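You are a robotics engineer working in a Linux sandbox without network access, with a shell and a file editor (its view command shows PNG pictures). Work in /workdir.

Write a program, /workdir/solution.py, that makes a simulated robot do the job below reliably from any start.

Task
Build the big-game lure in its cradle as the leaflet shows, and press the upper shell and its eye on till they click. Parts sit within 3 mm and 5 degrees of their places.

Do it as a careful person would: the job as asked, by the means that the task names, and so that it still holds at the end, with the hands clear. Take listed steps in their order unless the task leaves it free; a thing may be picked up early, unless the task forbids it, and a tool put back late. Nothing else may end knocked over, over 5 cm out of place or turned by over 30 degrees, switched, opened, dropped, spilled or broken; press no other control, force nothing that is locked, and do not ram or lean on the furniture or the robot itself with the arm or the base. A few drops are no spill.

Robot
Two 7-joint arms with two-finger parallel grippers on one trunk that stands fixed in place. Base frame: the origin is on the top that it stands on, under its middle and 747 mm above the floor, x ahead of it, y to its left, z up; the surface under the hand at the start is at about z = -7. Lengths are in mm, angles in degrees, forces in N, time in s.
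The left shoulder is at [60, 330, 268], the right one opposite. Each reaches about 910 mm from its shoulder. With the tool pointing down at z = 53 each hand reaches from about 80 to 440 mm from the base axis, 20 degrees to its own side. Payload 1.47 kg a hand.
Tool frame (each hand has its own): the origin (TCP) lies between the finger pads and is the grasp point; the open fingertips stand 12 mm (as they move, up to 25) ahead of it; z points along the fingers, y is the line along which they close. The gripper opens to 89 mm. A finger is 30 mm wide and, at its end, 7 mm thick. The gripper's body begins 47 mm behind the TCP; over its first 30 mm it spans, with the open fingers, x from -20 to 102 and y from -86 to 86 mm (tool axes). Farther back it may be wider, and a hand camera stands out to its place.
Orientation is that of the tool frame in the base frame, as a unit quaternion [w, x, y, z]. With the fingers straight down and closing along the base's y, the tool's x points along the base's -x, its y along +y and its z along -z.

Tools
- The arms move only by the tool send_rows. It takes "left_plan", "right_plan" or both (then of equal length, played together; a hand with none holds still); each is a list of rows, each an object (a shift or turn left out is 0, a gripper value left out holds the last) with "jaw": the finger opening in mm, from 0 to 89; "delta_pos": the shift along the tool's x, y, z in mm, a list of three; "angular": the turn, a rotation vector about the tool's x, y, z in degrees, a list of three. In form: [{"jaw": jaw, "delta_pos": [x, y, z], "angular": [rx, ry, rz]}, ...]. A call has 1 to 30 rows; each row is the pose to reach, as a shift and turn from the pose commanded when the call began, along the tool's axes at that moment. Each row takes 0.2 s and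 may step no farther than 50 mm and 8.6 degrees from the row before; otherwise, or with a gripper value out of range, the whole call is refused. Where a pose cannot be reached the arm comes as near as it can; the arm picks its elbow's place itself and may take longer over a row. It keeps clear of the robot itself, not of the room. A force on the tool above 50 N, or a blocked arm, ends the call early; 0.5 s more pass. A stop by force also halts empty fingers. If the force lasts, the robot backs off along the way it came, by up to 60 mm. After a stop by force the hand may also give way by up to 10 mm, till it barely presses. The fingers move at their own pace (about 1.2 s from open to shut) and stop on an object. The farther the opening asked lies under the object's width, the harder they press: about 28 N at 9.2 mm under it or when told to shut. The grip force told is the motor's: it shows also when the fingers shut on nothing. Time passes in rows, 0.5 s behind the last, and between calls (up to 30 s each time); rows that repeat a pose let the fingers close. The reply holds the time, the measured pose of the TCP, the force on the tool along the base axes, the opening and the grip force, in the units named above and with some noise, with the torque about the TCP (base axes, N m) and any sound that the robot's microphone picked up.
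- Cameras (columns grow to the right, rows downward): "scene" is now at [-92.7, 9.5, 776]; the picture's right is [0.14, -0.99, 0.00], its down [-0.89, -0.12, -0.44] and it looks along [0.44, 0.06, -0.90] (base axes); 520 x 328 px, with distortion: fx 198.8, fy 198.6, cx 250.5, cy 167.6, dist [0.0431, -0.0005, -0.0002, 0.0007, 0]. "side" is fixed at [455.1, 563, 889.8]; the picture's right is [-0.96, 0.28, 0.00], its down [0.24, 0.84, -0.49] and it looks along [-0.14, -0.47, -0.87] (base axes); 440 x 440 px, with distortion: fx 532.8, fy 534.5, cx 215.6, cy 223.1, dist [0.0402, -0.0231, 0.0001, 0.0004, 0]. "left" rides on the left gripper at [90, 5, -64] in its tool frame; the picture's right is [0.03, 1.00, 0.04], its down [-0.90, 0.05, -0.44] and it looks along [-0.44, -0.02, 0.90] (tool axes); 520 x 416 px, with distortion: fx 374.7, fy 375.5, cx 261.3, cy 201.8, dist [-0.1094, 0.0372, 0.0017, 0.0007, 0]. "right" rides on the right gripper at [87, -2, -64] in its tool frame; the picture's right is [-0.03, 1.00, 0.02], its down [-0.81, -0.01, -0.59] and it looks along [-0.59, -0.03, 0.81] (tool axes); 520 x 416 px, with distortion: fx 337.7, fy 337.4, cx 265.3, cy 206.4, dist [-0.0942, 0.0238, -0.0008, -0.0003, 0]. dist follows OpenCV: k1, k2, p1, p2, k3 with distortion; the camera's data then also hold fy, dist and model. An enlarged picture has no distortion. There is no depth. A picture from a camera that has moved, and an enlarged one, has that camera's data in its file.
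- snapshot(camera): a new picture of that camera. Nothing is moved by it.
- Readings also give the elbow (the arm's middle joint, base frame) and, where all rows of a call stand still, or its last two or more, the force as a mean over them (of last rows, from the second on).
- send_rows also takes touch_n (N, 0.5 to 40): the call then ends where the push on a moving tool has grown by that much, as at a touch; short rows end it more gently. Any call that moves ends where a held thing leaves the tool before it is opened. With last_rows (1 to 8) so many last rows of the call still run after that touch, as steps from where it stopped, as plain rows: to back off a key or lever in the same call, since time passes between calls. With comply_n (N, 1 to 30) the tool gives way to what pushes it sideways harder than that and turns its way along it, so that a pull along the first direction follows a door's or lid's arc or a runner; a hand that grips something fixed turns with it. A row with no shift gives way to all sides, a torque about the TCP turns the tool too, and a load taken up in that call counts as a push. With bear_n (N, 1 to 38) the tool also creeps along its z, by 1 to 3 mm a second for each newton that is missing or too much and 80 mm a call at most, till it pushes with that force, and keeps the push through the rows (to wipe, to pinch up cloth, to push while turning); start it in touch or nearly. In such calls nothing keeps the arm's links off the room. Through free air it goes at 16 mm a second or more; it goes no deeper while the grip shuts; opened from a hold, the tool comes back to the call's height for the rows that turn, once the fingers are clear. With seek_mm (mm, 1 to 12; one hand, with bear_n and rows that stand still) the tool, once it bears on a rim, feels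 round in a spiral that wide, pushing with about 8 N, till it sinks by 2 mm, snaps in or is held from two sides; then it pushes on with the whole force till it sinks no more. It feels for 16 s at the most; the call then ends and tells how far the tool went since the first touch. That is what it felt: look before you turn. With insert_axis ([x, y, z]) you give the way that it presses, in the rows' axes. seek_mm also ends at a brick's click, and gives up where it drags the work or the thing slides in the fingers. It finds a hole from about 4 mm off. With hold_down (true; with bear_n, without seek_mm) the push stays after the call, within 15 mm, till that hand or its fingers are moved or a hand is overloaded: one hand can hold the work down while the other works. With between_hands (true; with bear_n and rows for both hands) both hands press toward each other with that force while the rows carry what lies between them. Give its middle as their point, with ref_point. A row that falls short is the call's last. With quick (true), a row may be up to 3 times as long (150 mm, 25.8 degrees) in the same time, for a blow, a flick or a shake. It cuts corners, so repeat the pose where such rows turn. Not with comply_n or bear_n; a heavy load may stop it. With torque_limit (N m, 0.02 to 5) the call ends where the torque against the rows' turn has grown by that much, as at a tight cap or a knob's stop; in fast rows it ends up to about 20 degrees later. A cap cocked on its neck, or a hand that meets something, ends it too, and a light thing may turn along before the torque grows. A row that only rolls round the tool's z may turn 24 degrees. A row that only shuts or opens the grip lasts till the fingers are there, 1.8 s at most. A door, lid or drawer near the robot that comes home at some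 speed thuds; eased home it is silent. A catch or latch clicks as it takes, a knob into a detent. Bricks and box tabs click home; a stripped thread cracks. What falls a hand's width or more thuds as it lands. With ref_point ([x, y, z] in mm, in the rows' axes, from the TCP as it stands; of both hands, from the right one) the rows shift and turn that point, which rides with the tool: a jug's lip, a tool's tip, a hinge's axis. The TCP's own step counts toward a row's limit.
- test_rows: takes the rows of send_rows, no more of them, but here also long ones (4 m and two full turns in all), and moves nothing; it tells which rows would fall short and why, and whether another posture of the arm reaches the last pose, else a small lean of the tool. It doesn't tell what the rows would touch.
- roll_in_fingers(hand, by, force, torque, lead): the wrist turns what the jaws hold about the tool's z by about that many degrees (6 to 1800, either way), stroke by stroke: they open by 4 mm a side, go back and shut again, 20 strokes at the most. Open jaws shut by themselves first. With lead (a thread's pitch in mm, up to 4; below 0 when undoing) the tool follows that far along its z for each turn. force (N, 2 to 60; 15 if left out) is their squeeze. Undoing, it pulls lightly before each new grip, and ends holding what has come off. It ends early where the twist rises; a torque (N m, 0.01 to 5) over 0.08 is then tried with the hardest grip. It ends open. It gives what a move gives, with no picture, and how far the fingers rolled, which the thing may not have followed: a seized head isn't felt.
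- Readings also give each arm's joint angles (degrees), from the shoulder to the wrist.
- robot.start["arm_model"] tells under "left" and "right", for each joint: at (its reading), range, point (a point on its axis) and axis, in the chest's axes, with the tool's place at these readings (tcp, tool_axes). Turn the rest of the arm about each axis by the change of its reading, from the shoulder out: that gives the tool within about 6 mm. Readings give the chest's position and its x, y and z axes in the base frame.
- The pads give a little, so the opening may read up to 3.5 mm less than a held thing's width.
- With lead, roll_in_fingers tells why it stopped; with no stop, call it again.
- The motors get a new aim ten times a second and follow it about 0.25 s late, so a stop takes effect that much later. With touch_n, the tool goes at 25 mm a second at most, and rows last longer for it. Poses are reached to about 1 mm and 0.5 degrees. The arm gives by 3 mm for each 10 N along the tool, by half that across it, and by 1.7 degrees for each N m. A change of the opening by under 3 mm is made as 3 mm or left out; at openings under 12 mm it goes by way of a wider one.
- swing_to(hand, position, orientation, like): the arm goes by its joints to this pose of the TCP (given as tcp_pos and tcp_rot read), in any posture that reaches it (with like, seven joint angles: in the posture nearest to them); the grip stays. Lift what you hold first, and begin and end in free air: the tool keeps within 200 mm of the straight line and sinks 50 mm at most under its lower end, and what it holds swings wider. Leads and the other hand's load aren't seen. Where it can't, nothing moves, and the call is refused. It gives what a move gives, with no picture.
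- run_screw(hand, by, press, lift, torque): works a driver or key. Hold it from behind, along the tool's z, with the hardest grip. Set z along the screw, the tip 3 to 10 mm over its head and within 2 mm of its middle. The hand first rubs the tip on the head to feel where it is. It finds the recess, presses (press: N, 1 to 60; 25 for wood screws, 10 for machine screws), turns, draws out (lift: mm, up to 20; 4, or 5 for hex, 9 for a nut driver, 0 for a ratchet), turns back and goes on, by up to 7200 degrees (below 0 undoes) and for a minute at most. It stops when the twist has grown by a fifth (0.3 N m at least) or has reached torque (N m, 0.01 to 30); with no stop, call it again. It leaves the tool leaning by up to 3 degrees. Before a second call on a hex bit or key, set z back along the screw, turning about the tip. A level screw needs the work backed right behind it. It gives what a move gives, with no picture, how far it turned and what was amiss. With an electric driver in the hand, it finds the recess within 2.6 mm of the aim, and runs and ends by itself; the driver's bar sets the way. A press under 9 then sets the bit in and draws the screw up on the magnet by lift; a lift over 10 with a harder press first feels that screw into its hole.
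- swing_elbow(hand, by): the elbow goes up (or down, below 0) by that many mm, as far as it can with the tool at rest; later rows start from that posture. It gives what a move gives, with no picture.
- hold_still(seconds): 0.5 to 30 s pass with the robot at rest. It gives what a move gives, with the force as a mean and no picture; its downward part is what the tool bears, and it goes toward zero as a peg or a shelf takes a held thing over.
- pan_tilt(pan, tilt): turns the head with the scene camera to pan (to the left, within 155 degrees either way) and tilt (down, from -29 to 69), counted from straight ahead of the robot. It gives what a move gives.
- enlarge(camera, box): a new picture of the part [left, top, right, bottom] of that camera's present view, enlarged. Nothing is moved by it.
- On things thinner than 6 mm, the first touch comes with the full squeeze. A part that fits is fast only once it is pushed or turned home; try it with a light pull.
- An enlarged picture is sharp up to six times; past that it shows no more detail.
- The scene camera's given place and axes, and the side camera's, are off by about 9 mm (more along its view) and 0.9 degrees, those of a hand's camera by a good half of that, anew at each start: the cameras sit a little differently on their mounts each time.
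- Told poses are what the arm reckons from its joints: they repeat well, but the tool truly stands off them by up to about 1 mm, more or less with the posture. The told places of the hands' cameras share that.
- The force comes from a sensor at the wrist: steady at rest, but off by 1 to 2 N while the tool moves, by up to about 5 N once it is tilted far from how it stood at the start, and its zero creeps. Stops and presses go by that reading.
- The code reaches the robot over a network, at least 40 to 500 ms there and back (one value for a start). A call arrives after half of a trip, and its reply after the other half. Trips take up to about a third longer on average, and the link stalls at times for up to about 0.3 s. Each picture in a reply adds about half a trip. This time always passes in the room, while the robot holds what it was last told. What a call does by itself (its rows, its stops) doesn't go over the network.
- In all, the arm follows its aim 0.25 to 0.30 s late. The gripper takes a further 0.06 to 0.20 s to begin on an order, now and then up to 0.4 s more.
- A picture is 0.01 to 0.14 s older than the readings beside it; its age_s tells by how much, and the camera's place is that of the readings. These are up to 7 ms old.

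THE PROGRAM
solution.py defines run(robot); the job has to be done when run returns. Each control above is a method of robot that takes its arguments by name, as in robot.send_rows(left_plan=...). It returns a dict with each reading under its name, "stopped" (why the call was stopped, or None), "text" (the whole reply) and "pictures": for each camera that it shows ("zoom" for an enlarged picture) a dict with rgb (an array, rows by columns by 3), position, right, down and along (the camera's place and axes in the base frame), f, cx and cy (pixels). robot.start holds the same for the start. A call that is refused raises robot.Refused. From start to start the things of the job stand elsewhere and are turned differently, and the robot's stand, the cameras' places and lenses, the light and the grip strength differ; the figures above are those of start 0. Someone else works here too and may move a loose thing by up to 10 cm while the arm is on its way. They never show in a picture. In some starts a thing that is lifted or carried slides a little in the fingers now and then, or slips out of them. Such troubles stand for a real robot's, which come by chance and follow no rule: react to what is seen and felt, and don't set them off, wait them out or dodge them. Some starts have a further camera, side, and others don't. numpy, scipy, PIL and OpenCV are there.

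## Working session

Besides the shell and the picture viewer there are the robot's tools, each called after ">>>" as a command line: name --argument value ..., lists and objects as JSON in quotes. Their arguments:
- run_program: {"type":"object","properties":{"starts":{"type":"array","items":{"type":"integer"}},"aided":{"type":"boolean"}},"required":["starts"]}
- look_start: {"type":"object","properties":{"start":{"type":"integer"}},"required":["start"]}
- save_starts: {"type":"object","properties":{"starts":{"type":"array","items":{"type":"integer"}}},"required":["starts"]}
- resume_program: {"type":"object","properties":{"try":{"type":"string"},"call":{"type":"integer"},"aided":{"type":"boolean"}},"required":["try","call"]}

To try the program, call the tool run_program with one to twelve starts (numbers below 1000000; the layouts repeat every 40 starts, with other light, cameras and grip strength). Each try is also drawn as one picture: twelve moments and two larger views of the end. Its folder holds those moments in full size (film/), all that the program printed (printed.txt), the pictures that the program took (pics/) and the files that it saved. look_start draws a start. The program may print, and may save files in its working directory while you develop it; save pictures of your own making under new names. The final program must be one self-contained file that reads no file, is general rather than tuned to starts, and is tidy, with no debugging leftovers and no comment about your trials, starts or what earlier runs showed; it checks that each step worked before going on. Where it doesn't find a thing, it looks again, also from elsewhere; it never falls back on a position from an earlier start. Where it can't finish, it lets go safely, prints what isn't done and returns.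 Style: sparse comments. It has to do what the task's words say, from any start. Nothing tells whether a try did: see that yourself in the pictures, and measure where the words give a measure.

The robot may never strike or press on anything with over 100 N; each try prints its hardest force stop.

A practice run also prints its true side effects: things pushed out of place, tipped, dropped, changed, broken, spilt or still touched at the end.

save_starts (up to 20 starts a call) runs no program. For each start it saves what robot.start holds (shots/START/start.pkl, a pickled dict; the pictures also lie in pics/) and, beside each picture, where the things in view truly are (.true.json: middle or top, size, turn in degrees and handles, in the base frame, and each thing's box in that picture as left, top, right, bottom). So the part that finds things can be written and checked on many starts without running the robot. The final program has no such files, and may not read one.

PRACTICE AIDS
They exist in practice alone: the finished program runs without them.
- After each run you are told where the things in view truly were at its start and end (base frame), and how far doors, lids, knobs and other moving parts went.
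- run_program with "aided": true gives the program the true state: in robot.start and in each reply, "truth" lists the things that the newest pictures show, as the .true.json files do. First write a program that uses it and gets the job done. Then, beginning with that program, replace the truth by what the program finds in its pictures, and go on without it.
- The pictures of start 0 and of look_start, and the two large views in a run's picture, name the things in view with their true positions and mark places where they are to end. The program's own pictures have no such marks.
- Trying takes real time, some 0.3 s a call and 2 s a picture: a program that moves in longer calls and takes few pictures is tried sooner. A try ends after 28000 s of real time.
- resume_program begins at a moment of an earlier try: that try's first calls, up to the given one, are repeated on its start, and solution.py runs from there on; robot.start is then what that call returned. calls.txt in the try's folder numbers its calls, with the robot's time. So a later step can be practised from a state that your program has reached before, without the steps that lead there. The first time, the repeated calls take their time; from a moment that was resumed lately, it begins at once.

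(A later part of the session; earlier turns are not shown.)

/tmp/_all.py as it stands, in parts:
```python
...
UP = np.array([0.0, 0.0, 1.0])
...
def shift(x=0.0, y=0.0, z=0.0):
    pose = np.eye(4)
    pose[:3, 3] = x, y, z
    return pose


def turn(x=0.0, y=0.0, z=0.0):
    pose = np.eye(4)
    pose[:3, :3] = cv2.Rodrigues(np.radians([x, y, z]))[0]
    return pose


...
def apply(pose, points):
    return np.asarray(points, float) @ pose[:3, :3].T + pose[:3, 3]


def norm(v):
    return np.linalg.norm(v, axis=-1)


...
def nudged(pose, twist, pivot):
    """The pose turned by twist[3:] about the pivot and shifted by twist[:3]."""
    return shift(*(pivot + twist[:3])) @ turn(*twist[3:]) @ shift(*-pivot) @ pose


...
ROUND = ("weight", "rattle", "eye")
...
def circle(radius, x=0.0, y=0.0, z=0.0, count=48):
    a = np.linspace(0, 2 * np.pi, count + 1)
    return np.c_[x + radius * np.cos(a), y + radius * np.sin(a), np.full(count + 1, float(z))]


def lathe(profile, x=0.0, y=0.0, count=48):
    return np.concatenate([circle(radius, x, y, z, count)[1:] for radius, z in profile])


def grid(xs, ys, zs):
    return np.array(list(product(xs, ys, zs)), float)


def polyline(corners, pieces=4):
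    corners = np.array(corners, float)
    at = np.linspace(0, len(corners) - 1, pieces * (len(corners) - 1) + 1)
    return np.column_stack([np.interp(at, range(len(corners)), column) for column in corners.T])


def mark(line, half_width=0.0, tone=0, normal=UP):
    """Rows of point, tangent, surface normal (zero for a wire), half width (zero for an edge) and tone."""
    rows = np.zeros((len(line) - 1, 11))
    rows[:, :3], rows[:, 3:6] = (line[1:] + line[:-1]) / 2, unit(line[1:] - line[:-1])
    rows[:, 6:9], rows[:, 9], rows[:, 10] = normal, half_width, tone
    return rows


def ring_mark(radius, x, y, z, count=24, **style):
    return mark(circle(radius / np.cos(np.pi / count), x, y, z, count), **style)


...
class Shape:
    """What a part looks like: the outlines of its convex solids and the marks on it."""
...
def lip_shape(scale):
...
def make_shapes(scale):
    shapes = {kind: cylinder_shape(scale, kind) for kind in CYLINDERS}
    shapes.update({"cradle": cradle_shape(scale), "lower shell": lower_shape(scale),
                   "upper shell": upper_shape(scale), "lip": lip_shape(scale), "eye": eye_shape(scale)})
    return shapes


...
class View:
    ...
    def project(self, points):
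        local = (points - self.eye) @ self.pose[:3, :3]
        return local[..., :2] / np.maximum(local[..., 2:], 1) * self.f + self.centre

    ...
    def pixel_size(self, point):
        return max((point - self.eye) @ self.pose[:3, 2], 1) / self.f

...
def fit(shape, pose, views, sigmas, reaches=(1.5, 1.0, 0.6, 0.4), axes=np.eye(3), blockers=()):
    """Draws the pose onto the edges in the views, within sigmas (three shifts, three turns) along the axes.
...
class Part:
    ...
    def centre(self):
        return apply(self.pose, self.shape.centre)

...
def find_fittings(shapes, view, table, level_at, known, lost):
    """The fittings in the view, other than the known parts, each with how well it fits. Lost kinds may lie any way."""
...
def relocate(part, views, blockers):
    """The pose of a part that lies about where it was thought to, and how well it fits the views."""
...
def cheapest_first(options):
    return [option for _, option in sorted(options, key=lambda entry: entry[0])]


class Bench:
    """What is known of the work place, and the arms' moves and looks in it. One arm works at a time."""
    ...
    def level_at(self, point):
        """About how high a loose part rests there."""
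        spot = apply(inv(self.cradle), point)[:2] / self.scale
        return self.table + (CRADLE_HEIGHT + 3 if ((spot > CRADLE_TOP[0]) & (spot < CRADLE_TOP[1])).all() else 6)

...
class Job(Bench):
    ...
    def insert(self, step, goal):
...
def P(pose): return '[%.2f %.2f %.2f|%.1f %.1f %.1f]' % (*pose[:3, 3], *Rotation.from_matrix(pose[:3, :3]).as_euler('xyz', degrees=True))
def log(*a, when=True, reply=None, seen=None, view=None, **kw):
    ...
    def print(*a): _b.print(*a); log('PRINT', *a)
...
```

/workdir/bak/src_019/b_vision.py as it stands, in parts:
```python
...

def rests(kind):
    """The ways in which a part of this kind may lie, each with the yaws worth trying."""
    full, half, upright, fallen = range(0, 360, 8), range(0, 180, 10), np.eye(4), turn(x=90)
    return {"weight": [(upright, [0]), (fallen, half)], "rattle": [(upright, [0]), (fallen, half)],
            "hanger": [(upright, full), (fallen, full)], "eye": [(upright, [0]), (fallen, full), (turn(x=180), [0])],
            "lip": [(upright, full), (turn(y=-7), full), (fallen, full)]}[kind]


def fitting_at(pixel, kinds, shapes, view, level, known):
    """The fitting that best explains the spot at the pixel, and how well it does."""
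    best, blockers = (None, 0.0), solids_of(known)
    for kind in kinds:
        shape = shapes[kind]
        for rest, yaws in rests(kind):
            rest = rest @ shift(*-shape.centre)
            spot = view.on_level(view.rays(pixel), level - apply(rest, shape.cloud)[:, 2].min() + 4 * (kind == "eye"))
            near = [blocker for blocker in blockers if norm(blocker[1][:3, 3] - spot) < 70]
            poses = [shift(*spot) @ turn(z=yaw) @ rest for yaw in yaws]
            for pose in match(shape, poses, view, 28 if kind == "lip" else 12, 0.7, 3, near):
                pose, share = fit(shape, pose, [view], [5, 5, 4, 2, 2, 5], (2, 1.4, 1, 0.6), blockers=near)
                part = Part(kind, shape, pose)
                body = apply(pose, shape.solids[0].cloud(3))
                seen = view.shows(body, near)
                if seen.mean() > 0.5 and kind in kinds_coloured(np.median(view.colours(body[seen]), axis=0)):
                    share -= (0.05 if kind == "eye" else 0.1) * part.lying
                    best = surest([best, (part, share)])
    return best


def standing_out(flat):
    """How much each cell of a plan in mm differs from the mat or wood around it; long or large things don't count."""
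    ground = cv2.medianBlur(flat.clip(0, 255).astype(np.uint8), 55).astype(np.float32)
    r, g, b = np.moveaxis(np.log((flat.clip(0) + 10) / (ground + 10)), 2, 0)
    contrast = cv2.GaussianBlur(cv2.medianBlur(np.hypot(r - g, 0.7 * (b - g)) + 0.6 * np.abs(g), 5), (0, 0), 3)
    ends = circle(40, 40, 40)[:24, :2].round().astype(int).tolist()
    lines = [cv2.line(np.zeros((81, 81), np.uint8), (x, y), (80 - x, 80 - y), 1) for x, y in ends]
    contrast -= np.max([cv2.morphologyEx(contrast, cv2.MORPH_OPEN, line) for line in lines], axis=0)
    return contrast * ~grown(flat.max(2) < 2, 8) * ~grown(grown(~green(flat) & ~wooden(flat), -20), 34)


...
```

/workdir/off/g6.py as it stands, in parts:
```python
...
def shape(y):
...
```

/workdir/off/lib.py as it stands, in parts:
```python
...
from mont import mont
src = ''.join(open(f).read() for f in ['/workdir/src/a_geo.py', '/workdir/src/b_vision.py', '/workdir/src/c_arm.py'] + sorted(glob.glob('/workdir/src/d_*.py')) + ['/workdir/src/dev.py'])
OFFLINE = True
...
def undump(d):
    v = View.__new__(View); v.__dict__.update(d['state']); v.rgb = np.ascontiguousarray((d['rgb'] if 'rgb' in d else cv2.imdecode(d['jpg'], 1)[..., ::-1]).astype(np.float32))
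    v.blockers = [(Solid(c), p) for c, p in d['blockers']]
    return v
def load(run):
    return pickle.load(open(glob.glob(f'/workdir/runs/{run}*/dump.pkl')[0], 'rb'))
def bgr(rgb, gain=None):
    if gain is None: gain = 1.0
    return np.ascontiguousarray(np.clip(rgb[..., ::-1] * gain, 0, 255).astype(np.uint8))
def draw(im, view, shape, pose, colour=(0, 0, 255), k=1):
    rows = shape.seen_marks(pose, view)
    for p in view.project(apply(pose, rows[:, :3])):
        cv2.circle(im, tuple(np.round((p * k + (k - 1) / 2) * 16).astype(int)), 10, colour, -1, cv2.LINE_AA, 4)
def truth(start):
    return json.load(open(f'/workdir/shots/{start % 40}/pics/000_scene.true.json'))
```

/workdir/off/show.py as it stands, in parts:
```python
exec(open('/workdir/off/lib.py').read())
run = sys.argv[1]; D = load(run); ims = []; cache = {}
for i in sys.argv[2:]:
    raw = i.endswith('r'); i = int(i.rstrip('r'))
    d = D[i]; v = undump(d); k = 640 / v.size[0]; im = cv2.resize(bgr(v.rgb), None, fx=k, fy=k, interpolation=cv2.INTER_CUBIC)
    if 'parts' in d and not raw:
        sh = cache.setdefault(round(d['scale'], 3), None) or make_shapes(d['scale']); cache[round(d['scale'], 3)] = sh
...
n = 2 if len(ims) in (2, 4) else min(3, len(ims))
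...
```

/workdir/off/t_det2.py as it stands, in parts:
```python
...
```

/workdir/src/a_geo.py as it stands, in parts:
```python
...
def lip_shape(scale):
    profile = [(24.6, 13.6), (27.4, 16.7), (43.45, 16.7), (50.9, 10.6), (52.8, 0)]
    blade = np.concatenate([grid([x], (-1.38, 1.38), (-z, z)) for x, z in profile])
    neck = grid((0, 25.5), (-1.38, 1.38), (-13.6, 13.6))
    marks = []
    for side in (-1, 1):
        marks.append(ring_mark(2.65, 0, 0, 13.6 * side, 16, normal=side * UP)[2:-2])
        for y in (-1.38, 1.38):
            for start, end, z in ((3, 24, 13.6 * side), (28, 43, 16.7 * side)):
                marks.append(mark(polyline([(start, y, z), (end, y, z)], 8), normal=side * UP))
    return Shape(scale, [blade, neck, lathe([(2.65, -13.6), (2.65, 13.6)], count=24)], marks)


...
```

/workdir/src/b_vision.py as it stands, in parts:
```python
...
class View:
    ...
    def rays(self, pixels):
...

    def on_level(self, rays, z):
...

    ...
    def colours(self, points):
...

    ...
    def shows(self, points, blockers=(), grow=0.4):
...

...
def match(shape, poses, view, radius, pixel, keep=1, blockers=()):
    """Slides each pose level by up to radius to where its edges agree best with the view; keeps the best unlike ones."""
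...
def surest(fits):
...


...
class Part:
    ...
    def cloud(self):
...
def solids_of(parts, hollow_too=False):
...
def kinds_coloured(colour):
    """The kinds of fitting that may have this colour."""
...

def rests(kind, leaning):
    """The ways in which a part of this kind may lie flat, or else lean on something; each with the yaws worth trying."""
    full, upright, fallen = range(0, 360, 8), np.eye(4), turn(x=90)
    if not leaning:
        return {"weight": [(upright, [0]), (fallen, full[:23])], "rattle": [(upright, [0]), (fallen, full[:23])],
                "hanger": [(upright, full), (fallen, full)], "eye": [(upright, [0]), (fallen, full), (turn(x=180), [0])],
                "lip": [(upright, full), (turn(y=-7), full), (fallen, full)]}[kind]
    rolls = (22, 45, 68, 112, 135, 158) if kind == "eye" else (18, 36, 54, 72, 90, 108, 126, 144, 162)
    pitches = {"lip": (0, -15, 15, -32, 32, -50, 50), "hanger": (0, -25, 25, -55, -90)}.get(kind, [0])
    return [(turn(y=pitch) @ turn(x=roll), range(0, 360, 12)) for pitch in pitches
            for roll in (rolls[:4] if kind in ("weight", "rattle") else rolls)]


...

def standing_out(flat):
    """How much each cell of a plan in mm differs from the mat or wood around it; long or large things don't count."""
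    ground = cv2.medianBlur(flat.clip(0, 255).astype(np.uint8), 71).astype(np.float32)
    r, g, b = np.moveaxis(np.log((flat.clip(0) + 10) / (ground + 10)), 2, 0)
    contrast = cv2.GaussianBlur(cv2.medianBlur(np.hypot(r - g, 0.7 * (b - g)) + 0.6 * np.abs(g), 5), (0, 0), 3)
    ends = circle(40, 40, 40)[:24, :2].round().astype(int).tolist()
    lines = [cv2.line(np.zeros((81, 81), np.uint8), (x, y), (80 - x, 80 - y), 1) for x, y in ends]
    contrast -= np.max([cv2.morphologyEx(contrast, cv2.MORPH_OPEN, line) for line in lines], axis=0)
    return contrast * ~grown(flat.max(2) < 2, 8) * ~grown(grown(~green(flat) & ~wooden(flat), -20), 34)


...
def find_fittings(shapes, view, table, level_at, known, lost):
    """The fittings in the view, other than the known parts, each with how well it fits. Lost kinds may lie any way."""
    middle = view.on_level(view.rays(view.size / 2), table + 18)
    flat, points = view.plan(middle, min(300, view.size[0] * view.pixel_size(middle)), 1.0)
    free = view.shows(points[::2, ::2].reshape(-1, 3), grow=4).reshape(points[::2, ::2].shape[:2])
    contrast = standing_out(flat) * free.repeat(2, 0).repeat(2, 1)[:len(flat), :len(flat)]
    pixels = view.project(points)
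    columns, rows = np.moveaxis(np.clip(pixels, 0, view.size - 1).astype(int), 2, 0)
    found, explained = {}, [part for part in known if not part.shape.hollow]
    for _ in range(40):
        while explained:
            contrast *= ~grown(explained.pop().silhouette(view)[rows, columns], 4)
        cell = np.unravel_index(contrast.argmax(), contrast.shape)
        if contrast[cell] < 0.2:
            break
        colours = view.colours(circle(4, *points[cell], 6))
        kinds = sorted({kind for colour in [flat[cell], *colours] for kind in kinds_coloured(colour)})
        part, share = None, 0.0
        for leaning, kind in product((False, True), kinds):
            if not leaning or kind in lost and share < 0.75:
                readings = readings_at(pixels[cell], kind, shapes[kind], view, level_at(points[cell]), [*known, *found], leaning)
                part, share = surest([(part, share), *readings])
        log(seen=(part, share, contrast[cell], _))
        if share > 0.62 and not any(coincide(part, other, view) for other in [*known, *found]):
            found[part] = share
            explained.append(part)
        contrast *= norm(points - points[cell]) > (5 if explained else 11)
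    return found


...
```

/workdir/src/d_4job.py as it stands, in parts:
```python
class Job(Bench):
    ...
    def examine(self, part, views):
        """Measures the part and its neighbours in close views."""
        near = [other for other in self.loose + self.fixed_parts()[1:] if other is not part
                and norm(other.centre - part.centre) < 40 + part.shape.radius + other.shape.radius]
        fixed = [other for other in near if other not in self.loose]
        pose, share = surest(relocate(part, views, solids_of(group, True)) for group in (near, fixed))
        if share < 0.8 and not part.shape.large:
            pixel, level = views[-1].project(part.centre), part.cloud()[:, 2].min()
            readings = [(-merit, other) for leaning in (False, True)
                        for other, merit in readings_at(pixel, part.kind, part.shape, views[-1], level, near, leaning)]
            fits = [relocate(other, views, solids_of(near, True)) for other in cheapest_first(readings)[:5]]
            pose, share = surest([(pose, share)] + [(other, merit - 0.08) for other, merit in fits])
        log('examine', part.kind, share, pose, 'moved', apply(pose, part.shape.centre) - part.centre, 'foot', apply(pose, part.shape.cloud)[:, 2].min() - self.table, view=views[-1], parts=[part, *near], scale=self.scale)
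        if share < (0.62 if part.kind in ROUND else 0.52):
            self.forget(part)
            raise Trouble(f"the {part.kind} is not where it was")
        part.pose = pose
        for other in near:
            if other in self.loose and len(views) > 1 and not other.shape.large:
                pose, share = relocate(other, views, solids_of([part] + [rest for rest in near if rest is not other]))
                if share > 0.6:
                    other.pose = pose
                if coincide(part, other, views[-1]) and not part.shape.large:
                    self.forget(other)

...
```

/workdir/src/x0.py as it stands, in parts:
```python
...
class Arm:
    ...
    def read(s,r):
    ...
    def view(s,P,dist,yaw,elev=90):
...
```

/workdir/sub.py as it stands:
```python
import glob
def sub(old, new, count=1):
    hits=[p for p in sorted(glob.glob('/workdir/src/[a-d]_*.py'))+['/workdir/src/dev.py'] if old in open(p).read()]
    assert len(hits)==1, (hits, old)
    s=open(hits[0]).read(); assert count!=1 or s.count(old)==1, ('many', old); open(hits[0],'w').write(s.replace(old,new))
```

```bash
cd /workdir && cat > off/t_lip.py <<'E'
exec(open('/workdir/off/lib.py').read())
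def lip2(scale, profile, neck_to, bead=False):
    blade = np.concatenate([grid([x], (-1.38, 1.38), (-z, z)) for x, z in profile])
    neck = grid((0, neck_to), (-1.38, 1.38), (-13.6, 13.6))
    marks = []
    for side in (-1, 1):
        marks.append(ring_mark(2.65, 0, 0, 13.6 * side, 16, normal=side * UP)[2:-2])
        for y in (-1.38, 1.38):
            for start, end, z in ((3, 21.5, 13.6 * side), (25, 43.5, 16.7 * side)):
                marks.append(mark(polyline([(start, y, z), (end, y, z)], 8), normal=side * UP))
    return Shape(scale, [blade, neck, lathe([(2.65, -13.6), (2.65, 13.6)], count=24)], marks)
V = []
for run in sorted(glob.glob('/workdir/runs/01[5679]*/dump.pkl')):
    D = pickle.load(open(run, 'rb'))
    for i, d in enumerate(D):
        if d['tag'] == 'examine' and d['parts'][0][0] == 'lip': V.append((run.split('/')[3], i, d))
pickle.dump(V, open('/workdir/v/lips.pkl', 'wb'))
print(len(V))
for name, i, d in V:
    v = undump(d); s = d['scale']; out = []
    for sh in (lip_shape(s), lip2(s, [(21.7, 13.6), (24.8, 16.7), (44, 16.7), (49.3, 12.2), (52.7, 4.0)], 22.5)):
        pose, share = relocate(Part('lip', sh, d['parts'][0][1]), [v], ())
        out.append('%.2f' % share)
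    print(name, i, out, P(pose))
E
python3 off/t_lip.py
```

```text
44
015_start0 60 ['0.76', '0.83'] [372.56 -281.68 13.89|0.4 -7.0 -91.5]
015_start0 61 ['0.79', '0.81'] [373.84 -280.86 13.00|0.4 -7.9 -91.4]
015_start22 55 ['0.80', '0.87'] [388.04 -256.55 18.07|0.3 -7.0 -85.5]
015_start22 56 ['0.80', '0.77'] [389.41 -255.44 21.38|0.5 -6.1 -85.5]
015_start22 63 ['0.80', '0.87'] [388.56 -258.68 17.50|0.3 -7.0 -85.7]
015_start22 64 ['0.79', '0.79'] [390.07 -258.27 19.45|0.4 -7.4 -85.9]
016_start4 15 ['0.66', '0.74'] [404.55 -489.17 19.36|0.4 -7.3 -85.2]
016_start4 16 ['0.72', '0.71'] [405.66 -490.26 20.98|0.2 -7.9 -84.6]
016_start4 20 ['0.63', '0.79'] [360.54 -376.33 9.61|87.9 -1.0 -50.8]
016_start4 21 ['0.77', '0.86'] [361.37 -376.66 10.36|89.2 1.9 -51.9]
016_start4 22 ['0.74', '0.84'] [302.11 -186.49 33.16|0.5 -7.3 -51.8]
016_start4 23 ['0.81', '0.81'] [302.22 -185.57 32.34|0.8 -6.5 -52.2]
016_start6 17 ['0.71', '0.78'] [373.28 -335.18 15.46|0.6 0.1 -94.9]
016_start6 18 ['0.83', '0.86'] [374.31 -335.13 17.14|0.6 -0.2 -94.8]
016_start6 34 ['0.26', '0.25'] [384.86 -103.87 16.35|1.9 4.6 -173.0]
016_start7 15 ['0.75', '0.82'] [459.14 -431.14 21.74|0.3 -7.0 -82.5]
016_start7 16 ['0.83', '0.86'] [459.85 -431.14 24.34|-0.5 -4.3 -82.4]
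016_start7 21 ['0.77', '0.78'] [404.13 -395.95 11.05|89.5 -5.9 -97.8]
016_start7 22 ['0.77', '0.88'] [404.30 -396.20 11.26|89.5 -2.5 -98.5]
016_start7 23 ['0.78', '0.86'] [404.31 -395.70 10.50|89.3 -4.3 -98.5]
016_start9 16 ['0.70', '0.78'] [407.29 -339.59 19.24|0.6 -6.6 -72.3]
016_start9 17 ['0.79', '0.81'] [408.35 -339.50 21.34|0.4 -4.8 -72.3]
016_start9 20 ['0.78', '0.88'] [401.06 -387.74 18.50|91.2 2.7 89.4]
016_start9 21 ['0.77', '0.81'] [401.32 -387.66 19.32|90.1 3.2 89.3]
017_start12 56 ['0.72', '0.79'] [330.98 -326.23 16.87|0.5 -6.8 -68.7]
017_start12 57 ['0.79', '0.81'] [332.39 -325.14 19.62|0.7 -6.9 -68.9]
017_start26 56 ['0.77', '0.82'] [337.72 -290.95 10.76|0.2 -6.8 -96.8]
017_start26 57 ['0.77', '0.76'] [339.48 -291.36 13.39|-0.4 -5.0 -97.3]
017_start3 56 ['0.66', '0.75'] [298.24 -379.75 14.44|0.5 0.4 -105.2]
017_start3 57 ['0.84', '0.87'] [299.36 -380.40 16.03|0.6 -0.2 -105.3]
019_start0 58 ['0.75', '0.81'] [372.76 -281.42 14.02|0.5 -6.9 -91.4]
019_start0 59 ['0.78', '0.81'] [373.45 -285.06 19.89|0.2 -4.5 -91.4]
019_start2 60 ['0.74', '0.81'] [303.62 -327.48 21.48|0.5 0.4 -100.1]
019_start2 61 ['0.79', '0.80'] [304.83 -327.75 22.27|0.8 -0.2 -99.8]
019_start25 71 ['0.76', '0.82'] [286.66 -555.84 12.82|0.3 -6.8 -110.2]
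019_start25 72 ['0.73', '0.76'] [288.52 -554.48 17.94|0.6 -6.4 -109.9]
019_start28 56 ['0.72', '0.78'] [373.99 -260.42 13.65|0.3 -7.1 -82.6]
019_start28 57 ['0.74', '0.78'] [374.96 -260.66 15.33|-0.2 -5.2 -82.8]
019_start31 58 ['0.72', '0.78'] [277.80 -386.57 20.08|0.6 0.6 -96.5]
019_start31 59 ['0.83', '0.85'] [279.34 -386.88 20.99|0.7 -0.3 -96.6]
019_start33 70 ['0.67', '0.74'] [316.03 -372.08 20.53|0.4 0.6 -96.8]
019_start33 71 ['0.83', '0.84'] [317.75 -372.67 20.73|-0.3 -0.5 -97.1]
019_start35 62 ['0.74', '0.79'] [331.12 -288.72 21.22|0.3 -6.9 -95.8]
019_start35 63 ['0.76', '0.77'] [332.46 -288.73 23.73|0.3 -5.1 -95.8]
```

```bash
cd /workdir && cat > off/t_lip2.py <<'E'
exec(open('/workdir/off/t_lip.py').read().split('V = []')[0])
V = pickle.load(open('/workdir/v/lips.pkl', 'rb'))
V = [(n, i, d, undump(d)) for n, i, d in V if (n, i) != ('016_start6', 34)]
V = [e for e in V if e[2]['parts'][0][1][2, 2] < 0.7 or (e[0], e[1]) in [('015_start0', 60), ('015_start22', 55), ('016_start4', 15), ('016_start6', 17), ('017_start12', 56), ('017_start3', 56), ('019_start2', 60), ('019_start25', 71), ('019_start33', 70)]]
def mk(s, p): return lip2(s, [(p[0], 13.6), (p[1], p[7]), (p[2], p[7]), (p[3], p[4]), (p[5], p[6])], p[0] + 0.8)
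p = np.array([21.7, 24.8, 44, 49.3, 12.2, 52.7, 4.0, 16.7])
poses = [relocate(Part('lip', mk(d['scale'], p), d['parts'][0][1]), [v], ())[0] for n, i, d, v in V]
def score(p): return np.mean([fit(mk(d['scale'], p), q, [v], [1, 1, 1, 1, 1, 3], (0.6, 0.4))[1] for (n, i, d, v), q in zip(V, poses)])
best = score(p); print(best)
for step in (0.6, 0.3):
    for k in range(len(p)):
        for sgn in (1, -1):
            while True:
                q = p.copy(); q[k] += sgn * step; s = score(q)
                if s > best + 0.0005: p, best = q, s
                else: break
    print(p, best, flush=True)
ims = []
for (n, i, d, v), q in list(zip(V, poses)):
    sh = mk(d['scale'], p); q = fit(sh, q, [v], [1, 1, 1, 1, 1, 3])[0]
    im = bgr(v.rgb); im = cv2.resize(im, None, fx=2, fy=2, interpolation=cv2.INTER_CUBIC); draw(im, v, sh, q, (255, 0, 0), 2)
    c = (2 * v.project(apply(q, sh.centre))).astype(int); r = int(2 * 36 / v.pixel_size(q[:3, 3])); im = np.pad(im, ((r, r), (r, r), (0, 0)))
    ims.append(cv2.resize(im[c[1]:c[1] + 2 * r, c[0]:c[0] + 2 * r], (400, 400), interpolation=cv2.INTER_AREA))
ims = ims[2:10]
cv2.imwrite('/workdir/v/show.png', np.vstack([np.hstack(ims[:4]), np.hstack(ims[4:8])]))
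E
time python3 off/t_lip2.py
```

```text
0.813866268340284
[21.1 24.8 43.4 49.3 12.2 52.7  4.  16.7] 0.827063073598044
[21.4 24.8 43.4 49.3 12.2 52.4  4.  16.7] 0.8292401862933106
real	0m4.406s
user	0m4.469s
sys	0m0.143s
```

View /workdir/v/show.png

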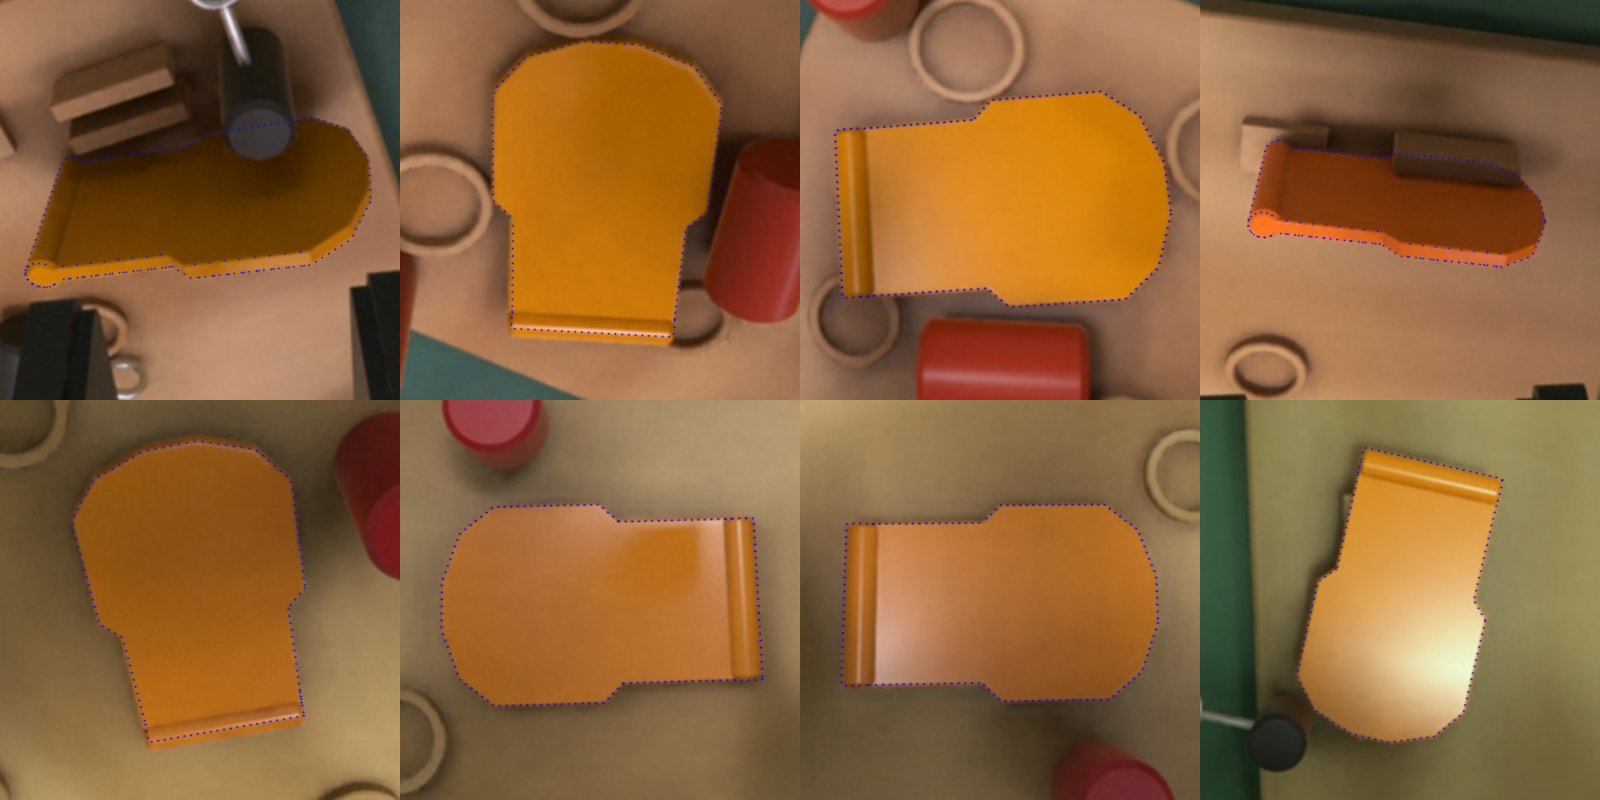

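```bash
cd /workdir && cat > /tmp/e.py <<'E'
import sys; sys.path.insert(0,'/workdir')
from sub import sub
sub("[(24.6, 13.6), (27.4, 16.7), (43.45, 16.7), (50.9, 10.6), (52.8, 0)]", "[(21.5, 13.6), (24.8, 16.7), (43.5, 16.7), (49.3, 12.2), (52.7, 4)]")
sub("grid((0, 25.5), (-1.38, 1.38), (-13.6, 13.6))", "grid((0, 22.3), (-1.38, 1.38), (-13.6, 13.6))")
sub("((3, 24, 13.6 * side), (28, 43, 16.7 * side))", "((3, 21.3, 13.6 * side), (25, 43.3, 16.7 * side))")
sub("""        for y in (-1.38, 1.38):
            for start""", """        marks.append(mark(polyline([(2.4, 1.45 * side, z) for z in (-13, 13)], 12), normal=(0, side, 0)))
        for y in (-1.38, 1.38):
            for start""")
s = open('src/b_vision.py').read()
a, b = s.index('def rests(kind, leaning):'), s.index('def standing_out(flat):')
s = s[:a] + '''def rests(kind):
    """The ways in which a part of this kind may lie on level ground, each with the yaws worth trying."""
    full, upright, fallen = range(0, 360, 8), np.eye(4), turn(x=90)
    return {"hanger": [(upright, full), (fallen, full)], "eye": [(upright, [0]), (fallen, full), (turn(x=180), [0])],
            "lip": [(upright, full), (turn(y=-7), full), (fallen, full)]}.get(kind, [(upright, [0]), (fallen, full[:23])])


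def readings_at(pixel, kind, shape, view, level, known, may_lean):
    """Parts of this kind that might explain the spot at the pixel, each with how well it does."""
    spot = view.on_level(view.rays(pixel), level)
    blockers = solids_of([part for part in known if norm(part.centre - spot) < 55 + part.shape.radius])

    def readings(poses, radius, sigmas, reaches):
        for pose in match(shape, poses, view, radius, 0.7, 3, blockers):
            pose, share = fit(shape, pose, [view], sigmas, reaches, blockers=blockers)
            if pose[2, 2] < 0 and kind != "eye":
                pose = nudged(pose, np.r_[0, 0, 0, 180 * pose[:3, 0]], apply(pose, shape.centre))
            body = apply(pose, shape.solids[0].cloud(3))
            seen = view.shows(body, blockers)
            if seen.mean() > 0.5 and kind in kinds_coloured(np.median(view.colours(body[seen]), axis=0)):
                yield Part(kind, shape, pose), share

    level_ones = []
    for rest, yaws in rests(kind):
        rest = rest @ shift(*-shape.centre)
        spot = view.on_level(view.rays(pixel), level + 4 * (kind == "eye") - apply(rest, shape.cloud)[:, 2].min())
        level_ones += readings([shift(*spot) @ turn(z=yaw) @ rest for yaw in yaws], 32 if kind == "lip" else 12,
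                               [5, 5, 4, 2, 2, 5], (2, 1.4, 1, 0.6))
    found = [(part, share - (0.05 if kind in ("eye", "lip") else 0.1) * part.lying) for part, share in level_ones]
    for part, share in sorted(level_ones, key=lambda entry: -entry[1])[:3]:
        if may_lean and share > 0.3 and surest(found)[1] < 0.72:
            tilts = grid((0, -20, 20, -40, 40), (0, -20, 20, -40, 40), (0, -12, 12))
            poses = [nudged(part.pose, np.r_[0, 0, 0, tilt], part.centre) for tilt in tilts]
            found += [(other, merit - (0.06 if kind == "lip" else 0.14))
                      for other, merit in readings(poses, 12, [5, 5, 8, 8, 8, 8], (3, 2, 2, 1.4, 1, 0.6))]
    return found


''' + s[b:]
open('src/b_vision.py', 'w').write(s)
sub("""        part, share = None, 0.0
        for leaning, kind in product((False, True), kinds):
            if not leaning or kind in lost and share < 0.75:
                readings = readings_at(pixels[cell], kind, shapes[kind], view, level_at(points[cell]), [*known, *found], leaning)
                part, share = surest([(part, share), *readings])
""", """        part, share = surest(reading for kind in kinds for reading in readings_at(
            pixels[cell], kind, shapes[kind], view, level_at(points[cell]), [*known, *found], kind in lost))
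""")
sub("""        if share < 0.8 and not part.shape.large:
            pixel, level = views[-1].project(part.centre), part.cloud()[:, 2].min()
            readings = [(-merit, other) for leaning in (False, True)
                        for other, merit in readings_at(pixel, part.kind, part.shape, views[-1], level, near, leaning)]
            fits = [relocate(other, views, solids_of(near, True)) for other in cheapest_first(readings)[:5]]
""", """        if share < (0.8 if part.kind in ROUND else 0.72) and not part.shape.large:
            pixel, level = views[-1].project(part.centre), part.cloud()[:, 2].min()
            readings = readings_at(pixel, part.kind, part.shape, views[-1], level, near, True)
            fits = [relocate(other, views, solids_of(near, True))
                    for other in cheapest_first((-merit, other) for other, merit in readings)[:6]]
""")
E
python3 /tmp/e.py && python3 off/t_det2.py 019_start35 lip 64 65 66 67 68 69 70; python3 off/t_det2.py 016_start9 lip,hanger 42 43 44 45
```

```text
64 2 lip(344,-144,-1)t76p-21:0.73 | rej lip(346,-144,-4)t56p-22:0.70 lip(346,-144,-5)t56p-24:0.79 23s
65 2 lip(345,-144,1)t78p-20:0.77 | rej 21s
66 2 lip(347,-145,5)t77p-16:0.82 | rej 17s
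67 1 lip(346,-143,-2)t78p-21:0.78 | rej 18s
68 2 lip(346,-145,-1)t77p-23:0.67 | rej lip(346,-147,4)t75p-14:0.51 lip(346,-147,4)t75p-14:0.52 15s
69 2 lip(346,-142,-2)t79p-21:0.68 | rej lip(345,-130,-2)t83p-9:0.53 18s
70 0 | rej lip(340,-151,-11)t76p-24:0.60 lip(340,-151,-11)t76p-24:0.60 lip(340,-151,-11)t76p-24:0.60 19s
42 8 wei(286,-327,4)t1:0.72 lip(397,-398,3)t66p-2:0.66 wei(416,-265,3)t1:0.71 han(418,-338,5)t0p0:0.92 | rej han(314,-274,4)t81p5:0.60 han(310,-273,-13)t63p44:0.58 lip(302,-590,12)t41p2:0.55 lip(398,-394,-5)t39p-11:0.55 36s
43 9 lip(399,-399,4)t71p-5:0.63 wei(288,-327,5)t2:0.71 han(315,-275,6)t80p3:0.65 han(419,-338,7)t0p-0:0.86 eye(406,-368,12)t92:0.64 | rej lip(292,-616,-3)t60p-49:0.60 lip(297,-602,-0)t57p45:0.55 han(315,-276,-5)t82p37:0.60 lip(292,-616,-4)t61p-49:0.57 41s
45 9 lip(399,-397,8)t70p-3:0.77 han(312,-276,5)t80p7:0.64 han(418,-339,5)t0p-0:0.84 | rej han(412,-398,-3)t78p37:0.59 lip(398,-386,5)t8p-7:0.53 han(405,-378,-8)t79p37:0.61 han(315,-415,4)t4p3:0.56 39s
```

```bash
cd /workdir && cat off/crop.py; python3 off/show.py 016_start9 43r 45r 42r 46r
```

```text
exec(open('/workdir/off/lib.py').read())
def crops(run, p, tags, n=6, r=28, t0=0, size=240):
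    out=[]; p=np.array(p,float)
    for i,d in enumerate(load(run)):
        if d['tag'] in tags and d['t']>=t0 and len(out)<n:
            v=undump(d)
            if v.shows(p[None])[0]:
                c=v.project(p); k=size/(2*r/v.pixel_size(p))
                im=cv2.warpAffine(bgr(v.rgb),np.c_[np.eye(2)*k,size/2-c*k],(size,size),flags=cv2.INTER_CUBIC); cv2.putText(im,str(i),(3,14),0,0.5,(0,255,255),1); out.append(im)
    return np.hstack(out+[np.zeros((size,size,3),np.uint8)]*(n-len(out)))
```

View /workdir/v/show.png

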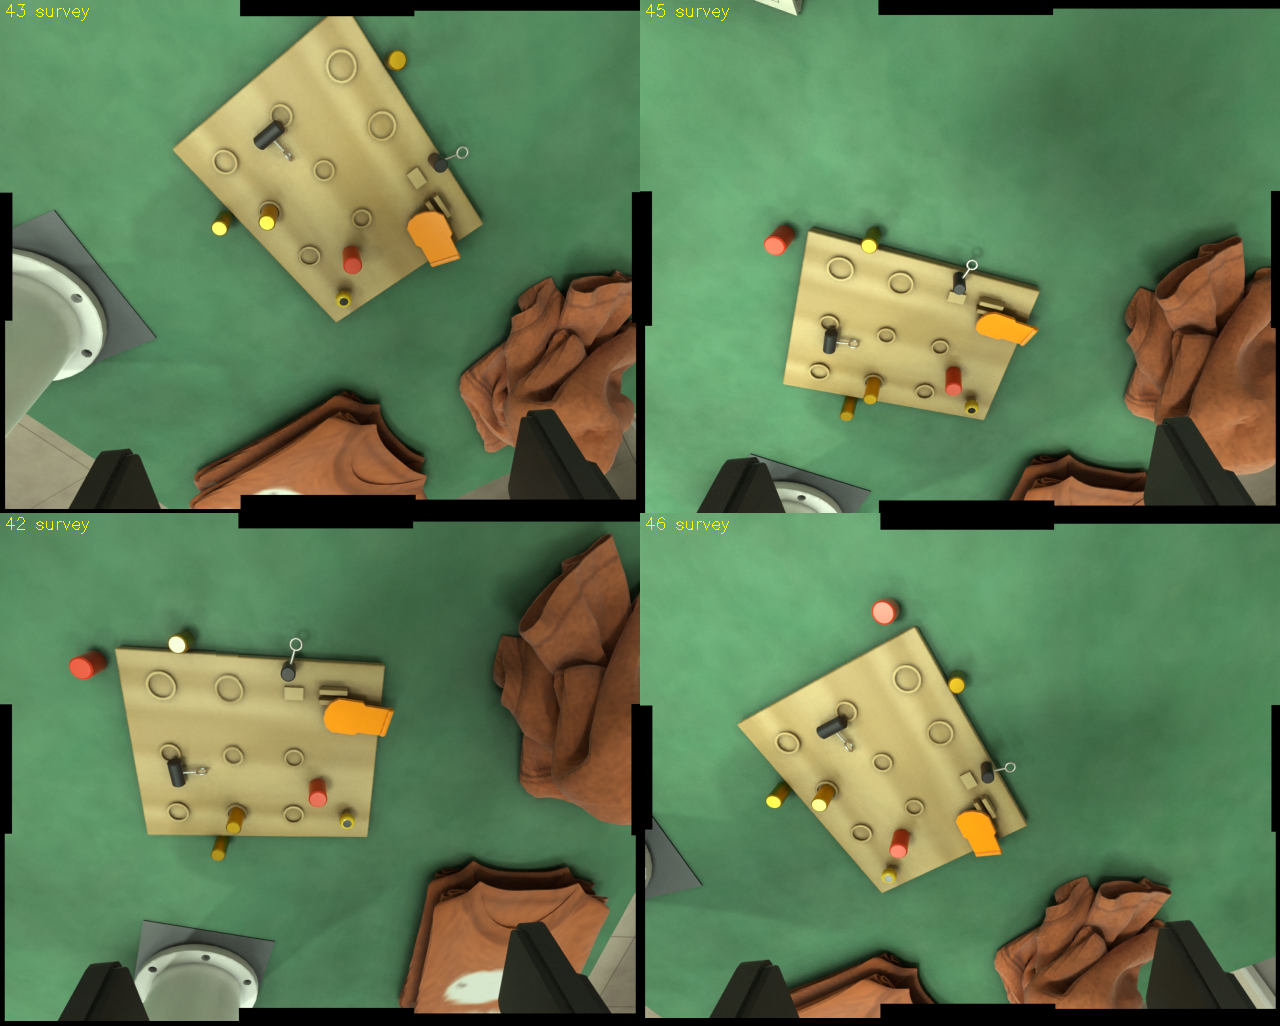

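```bash
cd /workdir && python3 -c "
import json; t=json.load(open('shots/9/pics/000_scene.true.json')); print(type(t)); print(t[0] if isinstance(t,list) else list(t.items())[:2]); print([x['name'] for x in (t if isinstance(t,list) else t['things'])])" | cut -c1-900; sed -n 1,30p off/t_det.py | cut -c1-220
```

```text
<class 'dict'>
[('time_s', 0.0), ('things', [{'name': 'lure cradle', 'centre': [264.0, -46.0, 14.0], 'size': [251.0, 116.0, 30.0], 'yaw': -161.0, 'tilt': 0, 'foot_top_z': [-1.0, 29.0], 'box': [243, 130, 302, 203]}, {'name': 'lower lure shell', 'centre': [167.0, 154.0, 19.0], 'size': [195.0, 52.0, 23.0], 'yaw': -82.0, 'tilt': 21, 'foot_top_z': [-5.0, 43.0], 'box': [181, 183, 241, 203]}, {'name': 'brass weight', 'centre': [413.0, -264.0, 11.0], 'size': [12.0, 12.0, 24.0], 'yaw': 178.0, 'tilt': 0, 'foot_top_z': [-1.0, 23.0]}, {'name': 'brass weight', 'centre': [252.0, -320.0, 11.0], 'size': [12.0, 12.0, 24.0], 'yaw': -67.0, 'tilt': 0, 'foot_top_z': [-1.0, 23.0], 'box': [346, 159, 352, 165]}, {'name': 'brass weight', 'centre': [287.0, -326.0, 20.0], 'size': [12.0, 12.0, 24.0], 'yaw': -90.0, 'tilt': 0, 'foot_top_z': [8.0, 32.0], 'box': [346, 150, 352, 155]}, {'name': 'lure rattle', 'centre': [379.0, -207.0,
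['lure cradle', 'lower lure shell', 'brass weight', 'brass weight', 'brass weight', 'lure rattle', 'lure rattle', 'hook hanger', 'hook hanger', 'hook hanger', 'diving lip', 'upper lure shell', 'lure eye', 'lure leaflet', 'orange t-shirt', 'lure fittings board']
exec(open('/workdir/off/lib.py').read())
NAMES = {'brass weight': 'weight', 'lure rattle': 'rattle', 'hook hanger': 'hanger', 'diving lip': 'lip', 'lure eye': 'eye', 'lower lure shell': 'lower shell', 'upper lure shell': 'upper shell'}
SIDE = sys.argv[1]; COL = {}
LEAF = Solid(np.r_[grid((-3, 195), (-235, 235), [-20, 0]), grid([130], (-235, 235), [270])])
for f in sorted(sum((glob.glob(f'runs/{a}/dump.pkl') for a in sys.argv[2:]), [])):
    st = int(f.split('start')[1].split('/')[0]); TT = [t for t in truth(st)['things'] if t['name'] in NAMES]
    for d in pickle.load(open(f, 'rb')):
        if d['tag'] != 'survey' or d['side'] != SIDE: continue
        v = undump(d); S = make_shapes(d['scale']); t0 = time.time(); v.blockers.append((LEAF, d['leaflet'])); SEEN.clear()
        if d['side'] == 'right':
            found = find_fittings(S, v, d['table'] + 6, [])
        else:
            found = []
            for k in ('lower shell', 'upper shell'):
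                p, m = find_shell(k, S[k], v, d['table'] + 7); p.merit = m; found.append(p); SEEN.append(p)
        o = []; used = set()
        for p in SEEN:
            c = apply(p.pose, [10, 0, 12]) if p.kind == 'hanger' else p.centre
            cand = [(norm(np.array(t['centre'])[:2] - c[:2]), i) for i, t in enumerate(TT) if NAMES[t['name']] == p.kind]
            e, i = min(cand) if cand else (99, -1)
            if e < 8: used.add(i); COL.setdefault(p.kind, []).append(np.r_[p.colour, p.contrast] if 'shell' not in p.kind else np.ones(5))
            if e < 8 or p.merit > 0.55:
                o.append(f"{p.kind[:3]}{'L' if p.lying else ''}{'' if e < 8 else '!FALSE'}:{p.merit:.2f}/{e:.0f}" + (f"/{wrap(heading(p.pose[:3,0]) - TT[i]['yaw']):.0f}" if p.kind[:3] in 'han lip low upp' else '') + (f"/
        miss = [NAMES[t['name']] for i, t in enumerate(TT) if i not in used and ('shell' in t['name']) == (d['side'] == 'left')]
        print(st, len(found), ' '.join(o), 'MISS' if miss else '', miss or '', f'{time.time() - t0:.0f}s', len(SEEN))
for k, c in COL.items():
    c = np.array(c); r, g, b = (c[:, :3] + 3).T
    print(k, 'g/r', np.percentile(g / r, [0, 50, 100]), 'b/g', np.percentile(b / g, [0, 50, 100]), 'g', np.percentile(g, [0, 50, 100]), '(g-b)/r', ((g - b) / r).max().round(2), 'contrast', c[:, 3].min().round(2), c[:, 4]
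```

```bash
cd /workdir && cat > off/t_stats.py <<'E'
exec(open('/workdir/off/lib.py').read())
cv2.setNumThreads(1)
NAMES = {'brass weight': 'weight', 'lure rattle': 'rattle', 'hook hanger': 'hanger', 'diving lip': 'lip', 'lure eye': 'eye'}
ALL = []; _r = readings_at
def readings_at(*a):
    out = _r(*a); ALL.extend(out); return out
files = sorted(glob.glob('runs/01[25679]*/dump.pkl')); seen = set(); todo = []
for f in files[::-1]:
    st = int(f.split('start')[1].split('/')[0])
    if st not in seen: seen.add(st); todo.append((f, st))
k = int(sys.argv[1]); OUT = []
for f, st in todo[k::2]:
    TT = [t for t in truth(st)['things'] if t['name'] in NAMES]
    ds = [(i, d) for i, d in enumerate(pickle.load(open(f, 'rb'))) if d['tag'] == 'survey' and d['side'] == 'right' and 'parts' in d][:2]
    for i, d in ds[st % 2:][:1]:
        v = undump(d); S = make_shapes(d['scale']); t0 = time.time(); ALL.clear()
        known = [Part(k_, S[k_], p) for k_, p in d['parts']]
        b = Bench.__new__(Bench); b.cradle, b.scale, b.table = known[0].pose, d['scale'], d['table']
        found = find_fittings(S, v, d['table'], b.level_at, known, list(NAMES.values()))
        def true(p):
            c = apply(p.pose, [10, 0, 12]) if p.kind == 'hanger' else p.centre
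            return any(NAMES[t['name']] == p.kind and norm(np.array(t['centre'])[:2] - c[:2]) < 8 for t in TT)
        for p, m in ALL: OUT.append(dict(f=f, i=i, kind=p.kind, pose=p.pose, merit=m, true=true(p), kept=p in found))
        print(st, sum(map(true, found)), 'false:', [(p.kind, p.centre.round().tolist(), round(m, 2)) for p, m in found.items() if not true(p)], f'{time.time() - t0:.0f}s', flush=True)
pickle.dump(OUT, open(f'v/stats{k}.pkl', 'wb'))
E
export OMP_NUM_THREADS=1 OPENBLAS_NUM_THREADS=1; (timeout 570 python3 off/t_stats.py 0 > /tmp/s0.txt 2>&1 &  timeout 570 python3 off/t_stats.py 1 > /tmp/s1.txt 2>&1; wait); cat /tmp/s0.txt /tmp/s1.txt
```

```text
35 10 false: [] 26s
31 10 false: [('lip', [84.0, -576.0, 17.0], np.float64(0.65))] 69s
25 10 false: [] 32s
0 10 false: [] 31s
26 10 false: [] 32s
9 7 false: [('hanger', [314.0, -274.0, 14.0], np.float64(0.68))] 43s
6 9 false: [] 31s
22 9 false: [('hanger', [274.0, -235.0, 15.0], np.float64(0.82))] 25s
33 9 false: [('eye', [191.0, -420.0, 11.0], np.float64(0.83))] 29s
28 10 false: [] 27s
2 10 false: [] 28s
3 10 false: [] 24s
12 10 false: [] 38s
7 7 false: [('hanger', [394.0, -277.0, 8.0], np.float64(0.68))] 35s
4 8 false: [] 28s
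```

```bash
cd /workdir && cat > off/t_stats2.py <<'E'
exec(open('/workdir/off/lib.py').read())
O = pickle.load(open('v/stats0.pkl', 'rb')) + pickle.load(open('v/stats1.pkl', 'rb'))
cache = {}; R = []; ims = []
for o in O:
    if o['merit'] < 0.5: continue
    key = o['f'], o['i']
    if key not in cache:
        cache.clear(); d = pickle.load(open(o['f'], 'rb'))[o['i']]; cache[key] = undump(d), make_shapes(d['scale']), d
    v, S, d = cache[key]; p = Part(o['kind'], S[o['kind']], o['pose'])
    body = apply(p.pose, p.shape.solids[0].cloud(3)); inside = np.median(v.colours(body), axis=0)
    out = v.colours(circle(p.shape.radius + 6, *p.centre, 24))
    r, g, b = np.log((inside.clip(0) + 10) / (out.clip(0) + 10)).T
    c = np.median(np.hypot(r - g, 0.7 * (b - g)))
    foot = p.cloud()[:, 2].min() - d['table']
    R.append((o['kind'], o['true'], bool(p.lying), o['merit'], c, foot, o['kept']))
    if not o['true'] and o['merit'] > 0.58 and not any(k == key and norm(q - p.centre) < 10 and kk == p.kind for k, q, kk, _ in ims):
        size = 200; cc = v.project(p.centre); k = size / (2 * 36 / v.pixel_size(p.centre)); im = bgr(v.rgb); draw(im, v, p.shape, p.pose, (255, 0, 0))
        im = cv2.warpAffine(im, np.c_[np.eye(2) * k, size / 2 - cc * k], (size, size), flags=cv2.INTER_CUBIC); cv2.putText(im, f"{p.kind[:3]} {o['merit']:.2f} c{c:.2f} {'K' * o['kept']}", (3, 14), 0, 0.5, (255, 255, 255), 1); ims.append((key, p.centre, p.kind, im))
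for kind in ('weight', 'rattle', 'hanger', 'lip', 'eye'):
    t = np.array([r[3:6] for r in R if r[0] == kind and r[1] and r[6]]); f = np.array([r[3:6] for r in R if r[0] == kind and not r[1]]).reshape(-1, 3)
    print(kind, 'true', len(t), 'merit', np.percentile(t[:, 0], [0, 10, 50]), 'c', np.percentile(t[:, 1], [0, 10, 50]), 'foot', t[:, 2].min().round(), t[:, 2].max().round(), '| false', len(f), *(['merit', np.percentile(f[:, 0], [50, 90, 100]), 'c', np.percentile(f[:, 1], [25, 50, 75, 100])] if len(f) else []))
ims = [e[3] for e in ims][:32]; print(len(ims))
while len(ims) % 8: ims.append(0 * ims[0])
cv2.imwrite('v/show.png', np.vstack([np.hstack(ims[i:i + 8]) for i in range(0, len(ims), 8)]))
E
python3 off/t_stats2.py
```

```text
weight true 44 merit [0.62 0.76 0.84] c [0.34 0.41 0.66] foot -31.0 8.0 | false 36 merit [0.54 0.58 0.64] c [0.32 0.5  0.83 1.16]
rattle true 30 merit [0.72 0.77 0.86] c [0.53 0.63 0.91] foot 0.0 11.0 | false 4 merit [0.52 0.57 0.59] c [0.46 0.47 0.56 0.81]
hanger true 38 merit [0.71 0.8  0.86] c [0.05 0.06 0.15] foot -0.0 10.0 | false 100 merit [0.68 0.78 0.83] c [0.12 0.18 0.28 0.64]
lip true 13 merit [0.64 0.74 0.81] c [0.24 0.39 0.58] foot 4.0 9.0 | false 29 merit [0.56 0.61 0.65] c [0.12 0.35 0.35 0.84]
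eye true 14 merit [0.84 0.85 0.9 ] c [0.36 0.37 0.47] foot 10.0 13.0 | false 62 merit [0.54 0.61 0.83] c [0.23 0.48 0.72 1.19]
32
```

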